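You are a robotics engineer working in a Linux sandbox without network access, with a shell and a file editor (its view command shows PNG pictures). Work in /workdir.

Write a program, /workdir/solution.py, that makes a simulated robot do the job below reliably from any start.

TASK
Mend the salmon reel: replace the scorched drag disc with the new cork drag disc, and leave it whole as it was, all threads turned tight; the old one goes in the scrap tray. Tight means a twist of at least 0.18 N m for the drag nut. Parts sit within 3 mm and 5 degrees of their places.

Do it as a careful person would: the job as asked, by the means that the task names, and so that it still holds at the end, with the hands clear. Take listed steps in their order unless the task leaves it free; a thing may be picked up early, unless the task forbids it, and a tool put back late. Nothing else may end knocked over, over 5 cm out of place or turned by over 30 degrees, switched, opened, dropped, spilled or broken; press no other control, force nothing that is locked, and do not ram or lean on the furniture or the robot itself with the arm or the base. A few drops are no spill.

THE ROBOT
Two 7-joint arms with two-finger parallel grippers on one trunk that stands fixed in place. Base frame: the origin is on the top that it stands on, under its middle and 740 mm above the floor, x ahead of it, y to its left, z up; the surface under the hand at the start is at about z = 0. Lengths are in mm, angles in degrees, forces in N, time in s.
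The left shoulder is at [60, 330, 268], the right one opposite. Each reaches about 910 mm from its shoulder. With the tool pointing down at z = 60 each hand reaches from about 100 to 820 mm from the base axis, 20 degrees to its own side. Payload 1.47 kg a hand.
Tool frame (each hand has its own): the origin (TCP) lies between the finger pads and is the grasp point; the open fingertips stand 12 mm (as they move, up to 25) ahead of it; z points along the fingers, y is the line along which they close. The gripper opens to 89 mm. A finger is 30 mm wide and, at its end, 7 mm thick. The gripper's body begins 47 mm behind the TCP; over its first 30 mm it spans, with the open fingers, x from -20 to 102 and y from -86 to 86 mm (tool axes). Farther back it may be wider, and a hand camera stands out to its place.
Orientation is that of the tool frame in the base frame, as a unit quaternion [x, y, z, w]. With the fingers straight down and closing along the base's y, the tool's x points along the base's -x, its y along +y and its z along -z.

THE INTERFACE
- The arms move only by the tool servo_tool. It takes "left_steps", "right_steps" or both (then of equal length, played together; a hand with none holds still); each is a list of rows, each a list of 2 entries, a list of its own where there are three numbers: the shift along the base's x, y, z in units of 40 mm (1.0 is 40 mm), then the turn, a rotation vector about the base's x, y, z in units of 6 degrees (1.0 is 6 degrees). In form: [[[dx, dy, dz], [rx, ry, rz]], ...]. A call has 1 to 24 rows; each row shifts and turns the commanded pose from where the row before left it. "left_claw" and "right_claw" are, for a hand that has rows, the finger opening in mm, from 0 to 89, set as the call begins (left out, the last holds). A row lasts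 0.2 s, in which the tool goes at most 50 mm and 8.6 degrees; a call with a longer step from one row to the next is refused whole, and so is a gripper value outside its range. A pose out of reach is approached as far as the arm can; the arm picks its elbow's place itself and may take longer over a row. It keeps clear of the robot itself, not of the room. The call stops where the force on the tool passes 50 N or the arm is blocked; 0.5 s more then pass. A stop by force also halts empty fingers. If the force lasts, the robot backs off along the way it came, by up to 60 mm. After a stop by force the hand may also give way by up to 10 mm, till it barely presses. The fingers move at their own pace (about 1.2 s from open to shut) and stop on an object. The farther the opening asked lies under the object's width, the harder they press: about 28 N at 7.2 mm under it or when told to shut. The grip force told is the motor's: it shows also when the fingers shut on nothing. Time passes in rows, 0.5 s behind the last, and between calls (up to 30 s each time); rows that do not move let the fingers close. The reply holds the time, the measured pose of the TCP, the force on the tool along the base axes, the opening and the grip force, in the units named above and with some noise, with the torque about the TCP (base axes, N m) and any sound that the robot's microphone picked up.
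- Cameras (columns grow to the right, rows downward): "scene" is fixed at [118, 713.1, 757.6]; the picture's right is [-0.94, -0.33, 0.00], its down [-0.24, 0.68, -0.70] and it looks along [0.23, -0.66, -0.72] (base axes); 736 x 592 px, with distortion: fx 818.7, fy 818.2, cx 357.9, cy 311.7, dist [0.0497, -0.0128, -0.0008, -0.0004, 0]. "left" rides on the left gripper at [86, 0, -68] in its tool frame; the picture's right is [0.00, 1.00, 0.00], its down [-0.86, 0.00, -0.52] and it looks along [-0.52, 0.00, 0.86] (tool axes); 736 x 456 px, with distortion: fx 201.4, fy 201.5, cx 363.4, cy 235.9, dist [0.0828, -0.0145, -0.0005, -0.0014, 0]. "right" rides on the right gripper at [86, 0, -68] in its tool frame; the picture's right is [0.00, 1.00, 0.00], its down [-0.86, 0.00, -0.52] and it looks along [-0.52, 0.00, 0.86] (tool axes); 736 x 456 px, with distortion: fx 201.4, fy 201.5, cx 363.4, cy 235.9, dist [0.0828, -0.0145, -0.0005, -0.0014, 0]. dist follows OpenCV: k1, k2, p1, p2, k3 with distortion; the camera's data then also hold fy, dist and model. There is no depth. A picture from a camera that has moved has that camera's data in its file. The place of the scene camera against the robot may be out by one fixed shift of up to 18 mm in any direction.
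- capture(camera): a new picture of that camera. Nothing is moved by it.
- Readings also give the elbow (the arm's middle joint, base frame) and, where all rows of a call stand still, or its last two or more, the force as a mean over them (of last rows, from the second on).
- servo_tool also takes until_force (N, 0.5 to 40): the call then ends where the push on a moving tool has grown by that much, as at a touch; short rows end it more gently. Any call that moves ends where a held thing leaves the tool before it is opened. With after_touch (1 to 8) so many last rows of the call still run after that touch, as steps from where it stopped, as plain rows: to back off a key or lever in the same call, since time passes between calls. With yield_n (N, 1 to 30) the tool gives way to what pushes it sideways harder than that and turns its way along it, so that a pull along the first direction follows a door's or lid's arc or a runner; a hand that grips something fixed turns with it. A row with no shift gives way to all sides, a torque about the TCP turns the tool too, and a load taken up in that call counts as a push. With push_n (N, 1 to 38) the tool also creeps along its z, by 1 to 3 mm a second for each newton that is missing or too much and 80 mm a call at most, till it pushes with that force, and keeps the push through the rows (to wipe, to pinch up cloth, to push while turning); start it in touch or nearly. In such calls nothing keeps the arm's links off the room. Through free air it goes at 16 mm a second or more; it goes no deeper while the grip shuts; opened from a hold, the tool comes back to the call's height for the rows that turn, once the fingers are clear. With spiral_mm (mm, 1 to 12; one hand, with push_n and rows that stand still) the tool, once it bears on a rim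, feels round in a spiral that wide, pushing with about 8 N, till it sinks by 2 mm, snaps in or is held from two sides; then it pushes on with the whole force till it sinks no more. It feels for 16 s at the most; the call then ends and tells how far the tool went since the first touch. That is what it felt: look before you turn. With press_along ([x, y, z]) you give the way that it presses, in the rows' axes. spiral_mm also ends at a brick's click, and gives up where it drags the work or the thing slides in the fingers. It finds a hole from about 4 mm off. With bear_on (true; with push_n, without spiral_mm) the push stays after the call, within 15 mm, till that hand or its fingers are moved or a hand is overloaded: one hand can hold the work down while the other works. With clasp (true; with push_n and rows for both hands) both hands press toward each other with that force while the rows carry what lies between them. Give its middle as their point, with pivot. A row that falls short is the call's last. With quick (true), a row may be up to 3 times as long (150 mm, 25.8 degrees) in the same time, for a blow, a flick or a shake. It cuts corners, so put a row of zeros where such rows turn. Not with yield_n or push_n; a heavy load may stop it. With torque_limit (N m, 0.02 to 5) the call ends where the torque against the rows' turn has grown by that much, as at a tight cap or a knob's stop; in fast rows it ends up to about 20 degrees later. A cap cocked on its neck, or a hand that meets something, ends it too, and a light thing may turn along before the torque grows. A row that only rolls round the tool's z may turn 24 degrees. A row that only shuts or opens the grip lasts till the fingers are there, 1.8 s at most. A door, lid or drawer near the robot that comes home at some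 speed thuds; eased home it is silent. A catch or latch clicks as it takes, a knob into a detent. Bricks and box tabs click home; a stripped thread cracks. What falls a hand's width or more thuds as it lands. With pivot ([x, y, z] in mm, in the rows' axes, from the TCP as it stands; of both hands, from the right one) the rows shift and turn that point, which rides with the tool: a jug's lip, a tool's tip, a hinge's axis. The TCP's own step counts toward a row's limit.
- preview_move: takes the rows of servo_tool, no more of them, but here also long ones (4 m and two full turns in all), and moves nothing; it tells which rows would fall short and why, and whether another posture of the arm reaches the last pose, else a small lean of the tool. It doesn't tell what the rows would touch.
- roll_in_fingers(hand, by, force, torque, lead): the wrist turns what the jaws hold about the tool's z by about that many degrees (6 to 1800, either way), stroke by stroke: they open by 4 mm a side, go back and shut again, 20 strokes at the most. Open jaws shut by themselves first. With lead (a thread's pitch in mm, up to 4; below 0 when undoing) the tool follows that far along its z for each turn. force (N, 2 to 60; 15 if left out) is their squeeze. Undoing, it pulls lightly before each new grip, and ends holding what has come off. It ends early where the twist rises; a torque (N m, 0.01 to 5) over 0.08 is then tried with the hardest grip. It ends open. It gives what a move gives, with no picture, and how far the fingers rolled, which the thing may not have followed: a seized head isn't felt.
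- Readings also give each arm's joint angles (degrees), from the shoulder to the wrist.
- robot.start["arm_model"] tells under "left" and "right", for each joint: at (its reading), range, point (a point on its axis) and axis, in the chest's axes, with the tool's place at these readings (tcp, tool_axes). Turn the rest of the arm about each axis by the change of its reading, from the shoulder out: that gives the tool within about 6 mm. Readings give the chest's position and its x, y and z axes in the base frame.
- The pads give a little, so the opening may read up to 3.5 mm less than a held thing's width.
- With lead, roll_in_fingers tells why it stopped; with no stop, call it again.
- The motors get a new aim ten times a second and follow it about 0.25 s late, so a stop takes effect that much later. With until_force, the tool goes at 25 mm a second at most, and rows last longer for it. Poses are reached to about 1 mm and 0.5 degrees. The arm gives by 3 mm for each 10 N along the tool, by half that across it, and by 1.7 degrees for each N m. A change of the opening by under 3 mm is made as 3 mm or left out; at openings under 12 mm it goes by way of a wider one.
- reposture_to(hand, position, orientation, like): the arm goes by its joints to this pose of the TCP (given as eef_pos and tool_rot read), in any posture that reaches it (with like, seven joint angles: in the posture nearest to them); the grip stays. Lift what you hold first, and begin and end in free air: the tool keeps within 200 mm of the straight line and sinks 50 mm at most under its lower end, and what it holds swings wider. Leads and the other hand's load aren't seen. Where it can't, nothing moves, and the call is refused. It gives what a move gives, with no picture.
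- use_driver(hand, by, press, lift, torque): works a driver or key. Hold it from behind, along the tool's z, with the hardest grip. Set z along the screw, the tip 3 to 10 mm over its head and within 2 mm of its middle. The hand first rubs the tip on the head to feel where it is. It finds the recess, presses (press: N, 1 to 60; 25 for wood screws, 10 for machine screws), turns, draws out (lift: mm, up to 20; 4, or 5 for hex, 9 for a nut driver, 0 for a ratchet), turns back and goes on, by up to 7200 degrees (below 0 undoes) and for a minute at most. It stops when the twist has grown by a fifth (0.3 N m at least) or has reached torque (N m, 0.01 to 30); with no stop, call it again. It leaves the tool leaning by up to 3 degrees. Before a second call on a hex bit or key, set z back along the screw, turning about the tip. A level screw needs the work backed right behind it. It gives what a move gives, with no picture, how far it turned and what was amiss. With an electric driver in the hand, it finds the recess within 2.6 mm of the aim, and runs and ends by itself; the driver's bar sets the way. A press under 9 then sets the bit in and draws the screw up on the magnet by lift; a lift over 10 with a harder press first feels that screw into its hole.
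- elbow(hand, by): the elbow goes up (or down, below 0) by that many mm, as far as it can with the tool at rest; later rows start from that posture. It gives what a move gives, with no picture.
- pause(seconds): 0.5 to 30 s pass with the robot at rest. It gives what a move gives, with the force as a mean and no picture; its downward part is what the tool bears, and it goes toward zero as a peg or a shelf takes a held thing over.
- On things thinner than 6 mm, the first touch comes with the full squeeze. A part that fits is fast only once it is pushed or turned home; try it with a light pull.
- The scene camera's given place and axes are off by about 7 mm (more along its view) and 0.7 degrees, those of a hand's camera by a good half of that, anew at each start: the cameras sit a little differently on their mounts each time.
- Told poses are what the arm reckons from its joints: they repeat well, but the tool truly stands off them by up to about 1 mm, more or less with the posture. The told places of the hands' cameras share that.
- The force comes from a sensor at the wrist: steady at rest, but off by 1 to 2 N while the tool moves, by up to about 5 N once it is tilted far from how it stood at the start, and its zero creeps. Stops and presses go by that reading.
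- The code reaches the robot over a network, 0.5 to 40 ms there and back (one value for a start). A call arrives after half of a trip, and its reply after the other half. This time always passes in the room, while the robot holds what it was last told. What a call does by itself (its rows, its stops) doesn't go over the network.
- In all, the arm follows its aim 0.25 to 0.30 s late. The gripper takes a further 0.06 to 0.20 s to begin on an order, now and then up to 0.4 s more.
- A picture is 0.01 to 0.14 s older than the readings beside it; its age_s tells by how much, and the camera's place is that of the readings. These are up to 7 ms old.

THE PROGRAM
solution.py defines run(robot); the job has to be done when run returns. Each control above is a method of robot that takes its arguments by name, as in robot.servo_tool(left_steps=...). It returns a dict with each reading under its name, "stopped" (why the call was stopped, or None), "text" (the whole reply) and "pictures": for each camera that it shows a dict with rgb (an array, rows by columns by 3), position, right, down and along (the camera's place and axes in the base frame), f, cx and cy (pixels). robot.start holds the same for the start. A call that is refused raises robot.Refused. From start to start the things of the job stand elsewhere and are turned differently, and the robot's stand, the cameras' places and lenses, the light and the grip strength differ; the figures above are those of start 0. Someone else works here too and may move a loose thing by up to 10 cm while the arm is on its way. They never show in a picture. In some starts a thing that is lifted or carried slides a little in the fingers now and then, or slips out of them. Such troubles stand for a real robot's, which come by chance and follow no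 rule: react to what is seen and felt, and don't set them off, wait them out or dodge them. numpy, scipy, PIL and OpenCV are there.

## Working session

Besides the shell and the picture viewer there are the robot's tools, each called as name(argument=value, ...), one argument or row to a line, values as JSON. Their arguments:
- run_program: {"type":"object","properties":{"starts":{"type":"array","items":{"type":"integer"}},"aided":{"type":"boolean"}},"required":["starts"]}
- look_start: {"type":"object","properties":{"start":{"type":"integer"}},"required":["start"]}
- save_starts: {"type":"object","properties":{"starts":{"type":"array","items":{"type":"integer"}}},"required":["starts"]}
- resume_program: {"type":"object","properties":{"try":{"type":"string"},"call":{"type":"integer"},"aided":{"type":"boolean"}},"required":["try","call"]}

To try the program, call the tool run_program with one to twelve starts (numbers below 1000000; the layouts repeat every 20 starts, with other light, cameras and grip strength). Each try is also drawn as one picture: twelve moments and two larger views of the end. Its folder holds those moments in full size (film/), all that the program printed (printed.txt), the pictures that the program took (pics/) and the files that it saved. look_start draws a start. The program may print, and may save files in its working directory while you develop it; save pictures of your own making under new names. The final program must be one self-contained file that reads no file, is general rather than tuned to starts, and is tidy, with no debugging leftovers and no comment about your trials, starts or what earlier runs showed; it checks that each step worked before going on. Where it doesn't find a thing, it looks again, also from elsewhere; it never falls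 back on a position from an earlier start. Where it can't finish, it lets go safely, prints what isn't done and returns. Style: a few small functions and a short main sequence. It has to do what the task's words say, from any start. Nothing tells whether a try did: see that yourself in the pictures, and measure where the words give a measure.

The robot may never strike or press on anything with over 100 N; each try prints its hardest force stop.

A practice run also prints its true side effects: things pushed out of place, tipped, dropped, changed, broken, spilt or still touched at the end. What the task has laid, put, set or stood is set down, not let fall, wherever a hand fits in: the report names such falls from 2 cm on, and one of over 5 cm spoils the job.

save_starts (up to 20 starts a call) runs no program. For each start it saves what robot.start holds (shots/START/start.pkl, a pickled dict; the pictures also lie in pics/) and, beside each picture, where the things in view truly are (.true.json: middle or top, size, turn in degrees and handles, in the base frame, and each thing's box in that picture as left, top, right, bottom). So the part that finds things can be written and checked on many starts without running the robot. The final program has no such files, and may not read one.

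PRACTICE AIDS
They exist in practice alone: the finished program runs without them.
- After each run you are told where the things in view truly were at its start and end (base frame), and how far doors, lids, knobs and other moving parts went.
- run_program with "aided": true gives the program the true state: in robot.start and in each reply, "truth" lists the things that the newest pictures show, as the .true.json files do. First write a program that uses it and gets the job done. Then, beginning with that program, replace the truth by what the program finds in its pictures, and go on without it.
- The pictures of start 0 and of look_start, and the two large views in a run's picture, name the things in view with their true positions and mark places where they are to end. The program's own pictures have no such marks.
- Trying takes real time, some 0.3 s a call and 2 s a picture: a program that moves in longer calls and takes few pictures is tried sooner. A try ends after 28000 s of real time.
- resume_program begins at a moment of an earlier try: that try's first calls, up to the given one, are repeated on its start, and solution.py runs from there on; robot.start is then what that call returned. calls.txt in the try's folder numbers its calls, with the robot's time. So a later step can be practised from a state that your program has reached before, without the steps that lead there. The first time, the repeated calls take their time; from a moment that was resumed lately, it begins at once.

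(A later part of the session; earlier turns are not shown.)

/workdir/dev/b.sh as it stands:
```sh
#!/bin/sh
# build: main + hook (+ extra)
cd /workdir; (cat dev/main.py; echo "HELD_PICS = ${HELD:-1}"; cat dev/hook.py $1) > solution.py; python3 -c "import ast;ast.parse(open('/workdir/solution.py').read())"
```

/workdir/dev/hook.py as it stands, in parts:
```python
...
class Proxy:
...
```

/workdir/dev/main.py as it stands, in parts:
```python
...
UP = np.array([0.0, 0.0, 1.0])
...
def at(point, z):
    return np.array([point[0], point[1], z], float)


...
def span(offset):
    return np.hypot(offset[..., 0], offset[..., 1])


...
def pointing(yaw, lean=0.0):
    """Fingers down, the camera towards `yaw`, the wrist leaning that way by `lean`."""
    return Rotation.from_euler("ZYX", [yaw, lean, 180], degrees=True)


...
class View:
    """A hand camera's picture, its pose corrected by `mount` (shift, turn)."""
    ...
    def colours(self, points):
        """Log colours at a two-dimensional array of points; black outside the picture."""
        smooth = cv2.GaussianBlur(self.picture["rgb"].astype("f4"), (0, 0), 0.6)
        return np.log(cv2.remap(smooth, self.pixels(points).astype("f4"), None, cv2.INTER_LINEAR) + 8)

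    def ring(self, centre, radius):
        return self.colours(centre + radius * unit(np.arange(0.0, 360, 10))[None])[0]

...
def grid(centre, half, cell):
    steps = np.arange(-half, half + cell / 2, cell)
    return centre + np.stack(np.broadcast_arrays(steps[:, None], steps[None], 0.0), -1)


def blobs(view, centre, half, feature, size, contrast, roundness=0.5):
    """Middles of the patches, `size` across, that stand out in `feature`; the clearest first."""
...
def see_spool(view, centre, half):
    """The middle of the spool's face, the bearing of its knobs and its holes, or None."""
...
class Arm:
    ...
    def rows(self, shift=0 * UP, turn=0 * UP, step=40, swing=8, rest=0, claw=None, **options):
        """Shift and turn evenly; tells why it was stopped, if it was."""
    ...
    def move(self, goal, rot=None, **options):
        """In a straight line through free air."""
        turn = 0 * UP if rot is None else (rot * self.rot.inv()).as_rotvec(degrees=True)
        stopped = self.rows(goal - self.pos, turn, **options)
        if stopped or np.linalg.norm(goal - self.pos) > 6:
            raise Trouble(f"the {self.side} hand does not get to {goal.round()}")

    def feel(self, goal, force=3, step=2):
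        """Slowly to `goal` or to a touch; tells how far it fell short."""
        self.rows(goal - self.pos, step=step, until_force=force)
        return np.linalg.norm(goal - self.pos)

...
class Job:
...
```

View /workdir/runs/020_start15/film.png

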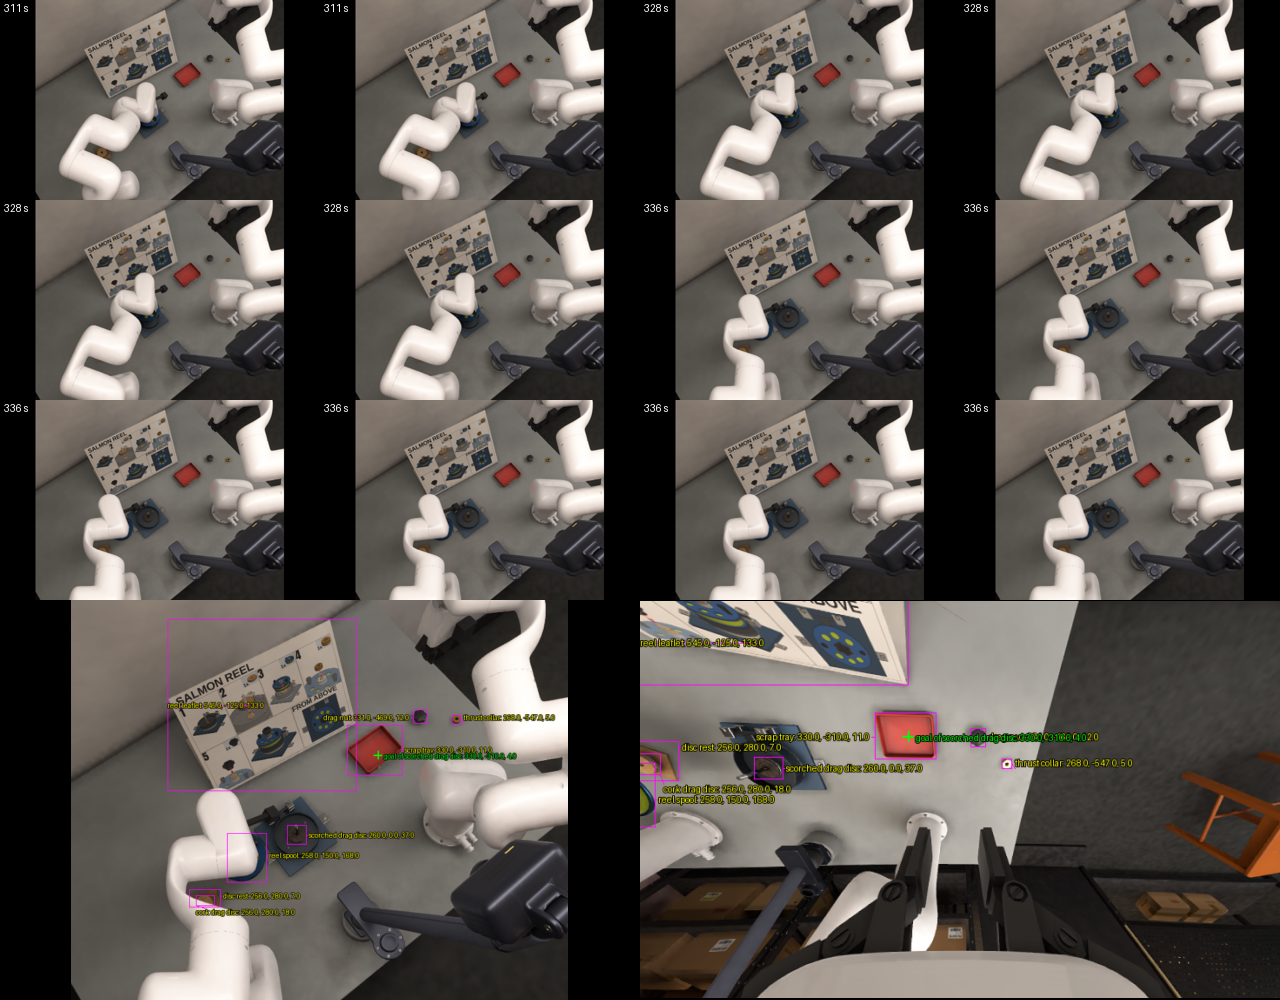

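```bash
cd /workdir; cat > dev/ld.py <<'E'
import sys, pickle, glob, cv2, numpy as np, importlib.util
spec = importlib.util.spec_from_file_location('M', '/workdir/dev/main.py'); M = importlib.util.module_from_spec(spec); sys.modules['M']=M; spec.loader.exec_module(M)
np.set_printoptions(suppress=True, precision=1, linewidth=200)
def load(f, mount=None):
    d = pickle.load(open(f, 'rb')); p = dict(d['pic'])
    if p['rgb'].ndim != 3: p['rgb'] = cv2.imdecode(p['rgb'], 1)
    m = d.get('mount') if mount is None else mount
    d['view'] = M.View(p, np.zeros(6) if m is None else m)
    d['T'] = {t['name']: t for t in d.get('truth') or [] if 'centre' in t}
    return d
def top(view, c, half, cell, gam=0.6):
    im = (np.exp(view.colours(M.grid(np.array(c, float), half, cell))) - 8).clip(0, 255)
    return (255 * (im[::-1, ::-1, ::-1] / 255) ** gam).astype('u1').copy()
E
cat > /tmp/g.py <<'E'
import sys; sys.path.insert(0,'/workdir/dev')
from ld import *
ims=[]
for f,c in (('runs/016_start7/326_l_travel.pkl',(210,0)),('runs/016_start7/345_l_search.pkl',(210,0)),('runs/016_start7/281_l_travel.pkl',(210,0)),('runs/016_start7/279_l_travel.pkl',(210,0))):
    d=load('/workdir/'+f); print(d['view'].origin)
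    im=top(d['view'],(*c,10),140,0.4)
    for k in range(-120,121,20):
        cv2.line(im,(int(350-k/0.4),0),(int(350-k/0.4),8),(0,0,255)); cv2.putText(im,str(k),(int(340-k/0.4),20),0,0.35,(0,0,255))
        cv2.line(im,(0,int(350-k/0.4)),(8,int(350-k/0.4)),(0,0,255)); cv2.putText(im,str(k),(10,int(354-k/0.4)),0,0.35,(0,0,255))
    ims.append(im)
cv2.imwrite('/tmp/a.png',np.vstack([np.hstack(ims[:2]),np.hstack(ims[2:])]))
E
python3 /tmp/g.py
```

```text
[215.3 -96.2 208.5]
[353.1 133.9 429.9]
[ 305.8 -378.5  270.4]
[215.  -82.8 261.1]
```

View /tmp/a.png

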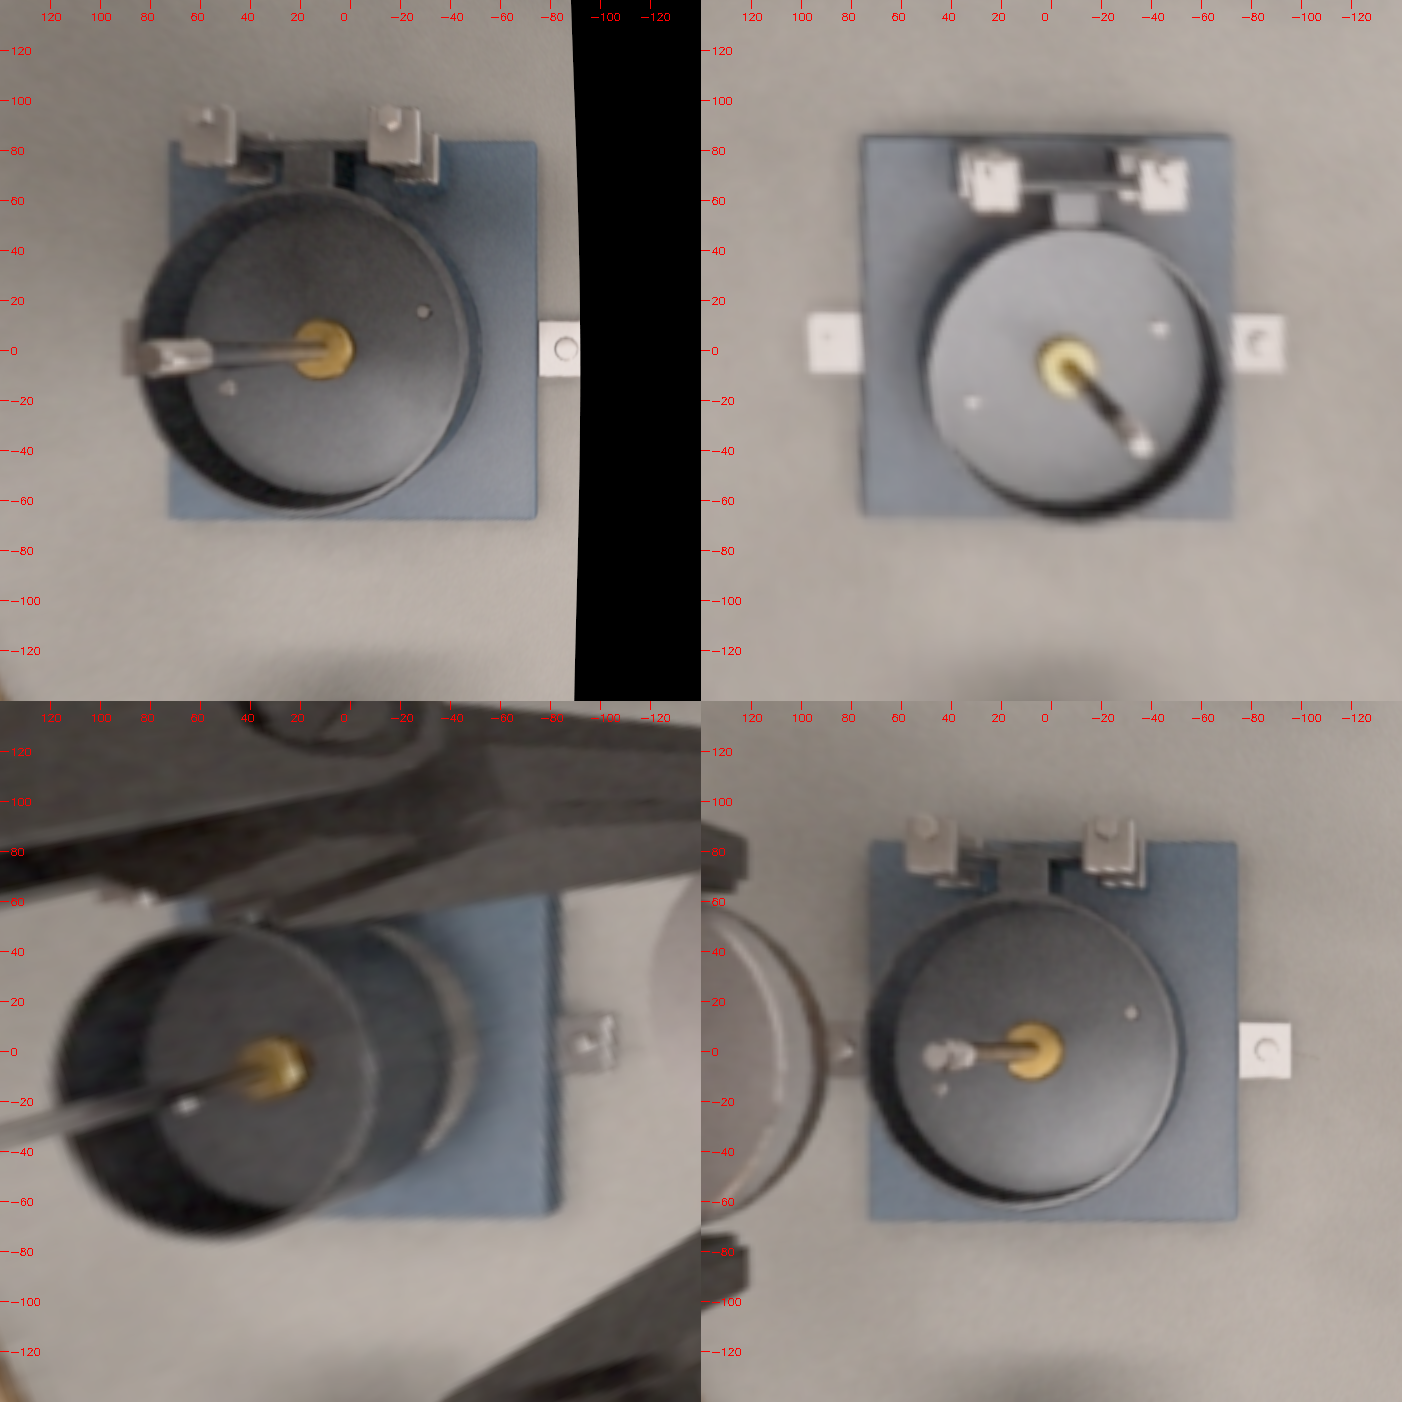

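```bash
cd /workdir; cat > dev/x3.py <<'E'
def run(robot):
    P = Proxy(robot); j = Job(P); L = j.left
    reel = np.array([260.7, 0.2, 0])
    p = reel + [0, -128, 0]
    L.move(at(p, 170), pointing(0)); L.move(at(p, 75)); L.feel(at(p, 55), 3, 1.5)
    L.rows(shift=1.0*UP, rest=2)
    for k in range(22):
        L.rows(shift=np.array([0, 1.0, 0]), rest=2)
        if abs(L.force[1]) > 20: break
    L.rows(shift=np.array([0, -1.0, 4]), rest=2)
    L.rows(shift=np.array([0, 0, 30.]), rest=2)
    L.move(np.array([260., -260, 130])); P.capture(camera='left'); P.capture(camera='scene')
E
HELD=0 dev/b.sh dev/x3.py
cat > /tmp/g.py <<'E'
import sys; sys.path.insert(0,'/workdir/dev')
from ld import *
for f,c,part in (('runs/018_start7/424_l_locate.pkl',(281,469,26),M.SPOOL),('runs/018_start7/421_l_locate.pkl',(281,469,26),M.SPOOL),('runs/018_start8/378_l_locate.pkl',(295,424,26),M.SPOOL)):
    d=load('/workdir/'+f); v=d['view']; c=np.array(c,float)
    h=M.blobs(v,c,12+34,M.YELLOW,15,0.45,0.6); print(np.array(h), M.span(np.array(h)-c) if h else None, M.see_spool(v,c,12))
for f in ('runs/018_start4/353_l_locate.pkl','runs/018_start4/350_l_locate.pkl'):
    d=load('/workdir/'+f); v=d['view']; c=np.array([118,171,22.])
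    table = np.median(v.colours(M.grid(M.at(v.origin, 0), 120, 10)), axis=(0, 1))
    b=M.blobs(v,c,12,M.DARK,9,0.22,0.3); print(b, table@M.WARM, [np.percentile((v.ring(c, r) - table) @ M.WARM, 25) for r in (10,17)])
E
python3 /tmp/g.py
```

```text
[[305.7 446.   26. ]
 [247.2 469.   26. ]
 [257.7 445.1  26. ]
 [315.1 470.2  26. ]
 [304.7 494.   26. ]
 [256.9 493.3  26. ]
 [282.  432.2  26. ]] [33.8 33.8 33.4 34.1 34.5 34.2 36.8] None
[[305.6 447.1  26. ]
 [247.1 470.   26. ]
 [315.1 471.3  26. ]
 [304.6 495.1  26. ]
 [256.8 494.4  26. ]
 [257.5 446.1  26. ]] [33.  33.9 34.2 35.2 35.1 32.9] (array([281.1, 470.7,  26. ]), np.float64(136.03095829248207), array([[305.6, 447.1,  26. ],
       [247.1, 470. ,  26. ],
       [315.1, 471.3,  26. ],
       [304.6, 495.1,  26. ],
       [256.8, 494.4,  26. ],
       [257.5, 446.1,  26. ]]))
[[317.9 400.5  26. ]
 [259.9 424.7  26. ]
 [270.  400.6  26. ]
 [327.9 424.6  26. ]
 [317.8 448.7  26. ]
 [269.9 448.7  26. ]] [32.8 35.1 34.3 32.9 33.6 35.2] (array([293.9, 424.6,  26. ]), np.float64(0.015667671712540215), array([[317.9, 400.5,  26. ],
       [259.9, 424.7,  26. ],
       [270. , 400.6,  26. ],
       [327.9, 424.6,  26. ],
       [317.8, 448.7,  26. ],
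       [269.9, 448.7,  26. ]]))
[array([118.4, 170.4,  22. ])] 0.5379886627197266 [np.float64(0.32669591903686523), np.float64(0.3367825746536255)]
[array([118. , 170.8,  22. ])] 0.33568286895751953 [np.float64(0.5208315849304199), np.float64(0.5175644159317017)]
```

resume_program(
  try="018_start15",
  call=245,
  aided=true,
)

```text
start 15: the program ran to its end; ended at 352 s after 31 calls; force stops 0; side effects: none; picture: runs/021_start15/film.png
truly, at the start (base frame, mm): cork drag disc middle [256.0, 280.0, 18.0], turned -113.0 degrees; reel spool middle [260.0, 0.0, 64.0], turned -90.0 degrees; thrust collar middle [260.0, 0.0, 84.0], turned -90.0 degrees; drag nut middle [260.0, 0.0, 101.0], turned -90.0 degrees; reel scrap top [330.0, -310.0, 4.0], turned -90.0 degrees; reel leaflet middle [545.0, -125.0, 133.0], turned -97.0 degrees; disc rest middle [256.0, 280.0, 7.0], turned -113.0 degrees; scrap tray middle [330.0, -310.0, 11.0], turned -90.0 degrees
truly, at the end (base frame, mm): cork drag disc middle [256.0, 280.0, 18.0], turned -113.0 degrees; reel spool middle [260.0, -119.0, 33.0], turned -4.0 degrees; thrust collar middle [268.0, -547.0, 5.0], turned -89.0 degrees; drag nut middle [331.0, -469.0, 12.0], turned 33.0 degrees; reel scrap top [330.0, -310.0, 4.0], turned -90.0 degrees; scrap tray middle [330.0, -310.0, 11.0], turned -90.0 degrees; reel leaflet middle [545.0, -125.0, 133.0], turned -97.0 degrees
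j[31, 22, 36, 123, -19, 40, 79] 
 16   337 l                                    [ 261.  -118.7   65.6] e[-0.1  0.1] f[ 0.3 -5.4 -1.9] t0.0 w27.9 j[31, 22, 36, 123, -19, 40, 79] 
 17   338 l                                    [ 260.8 -118.1   66.2] e[-0.1  0.1] f[ 0.4 -5.8 -2.1] t-0.01 w27.9 j[31, 21, 36, 124, -19, 40, 79] 
 18   339 l                                    [ 261.  -117.6   66.7] e[-0.2  0.2] f[-0.2 -6.9 -1. ] t0.01 w27.9 j[30, 21, 36, 124, -19, 39, 79] 
 19   340 l                                    [ 261.  -117.2   67. ] e[-0.2 -0. ] f[ 0.1 -7.7 -0.5] t-0.01 w27.9 j[30, 21, 36, 124, -19, 39, 79] 
 20   342 l                                    [ 260.9 -116.7   67.9] e[-0.2 -0. ] f[ 0.3 -7.9  0. ] t-0.01 w27.9 j[30, 21, 36, 124, -18, 39, 79] 
 21   343 l                                    [ 261.5 -116.5   67.5] e[-0.2  0.1] f[-0.3 -8.3  0.1] t0.0 w27.9 j[30, 21, 36, 124, -18, 39, 78] 
 22   344 l                                    [ 261.4 -115.2   68.6] e[-0.1 -0. ] f[ 0.  -8.4  0.3] t-0.01 w28.3 j[30, 20, 36, 124, -18, 39, 78] 
 23   345 l                                    [ 261.5 -114.5   68.8] e[-0.2 -0. ] f[ 0.  -8.8  0.5] t-0.01 w28.3 j[30, 20, 36, 125, -18, 39, 78] 
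 24   346 l                                    [ 261.5 -114.5   68.9] e[-0.2 -0. ] f[ 0.  -9.4  1.5] t0.0 w28.3 j[30, 20, 36, 125, -18, 39, 78] 
 25   347 l                                    [ 261.4 -113.9   69.4] e[-0.2 -0.1] f[  0.  -10.4   2.3] t0.0 w28.3 j[30, 20, 36, 125, -18, 38, 78] 
 26   348 l                                    [ 261.7 -113.3   70.2] e[-0.2 -0.1] f[  0.1 -10.4   2.3] t0.01 w28.3 j[30, 20, 36, 125, -18, 38, 78] 
 27   350 l                                    [ 261.6 -111.8   72. ] e[-0.1 -0. ] f[-0.1 -7.6  1. ] t-0.01 w28.3 j[30, 20, 36, 125, -17, 39, 78] 
 28   350 l                                    [ 260.4 -106.6   98.5] e[0.  0.2] f[ 0.1 -0.2 -0.3] t-0.02 w16.0 j[28, 16, 38, 124, -14, 44, 75] the held thing left the tool; the comman
 29   352 l move                               [ 260.3 -259.9  129.1] e[0.  0.3] f[0.3 0.1 0. ] t-0.01 w16.0 j[47, 40, 33, 83, -22, 64, 84] 
 30 PIC 
      TRUTH cork drag disc [256. 280.  18.] yaw -113.0 tilt 0
      TRUTH reel spool [ 260. -119.   33.] yaw -4.0 tilt 0
      TRUTH thrust collar [ 268. -547.    5.] yaw -89.0 tilt 0
      TRUTH drag nut [ 331. -469.   12.] yaw 33.0 tilt 0
      TRUTH scrap tray [ 330. -310.   11.] yaw -90.0 tilt 0
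      TRUTH reel leaflet [ 545. -125.  133.] yaw -97.0 tilt 0
 31 PIC
```

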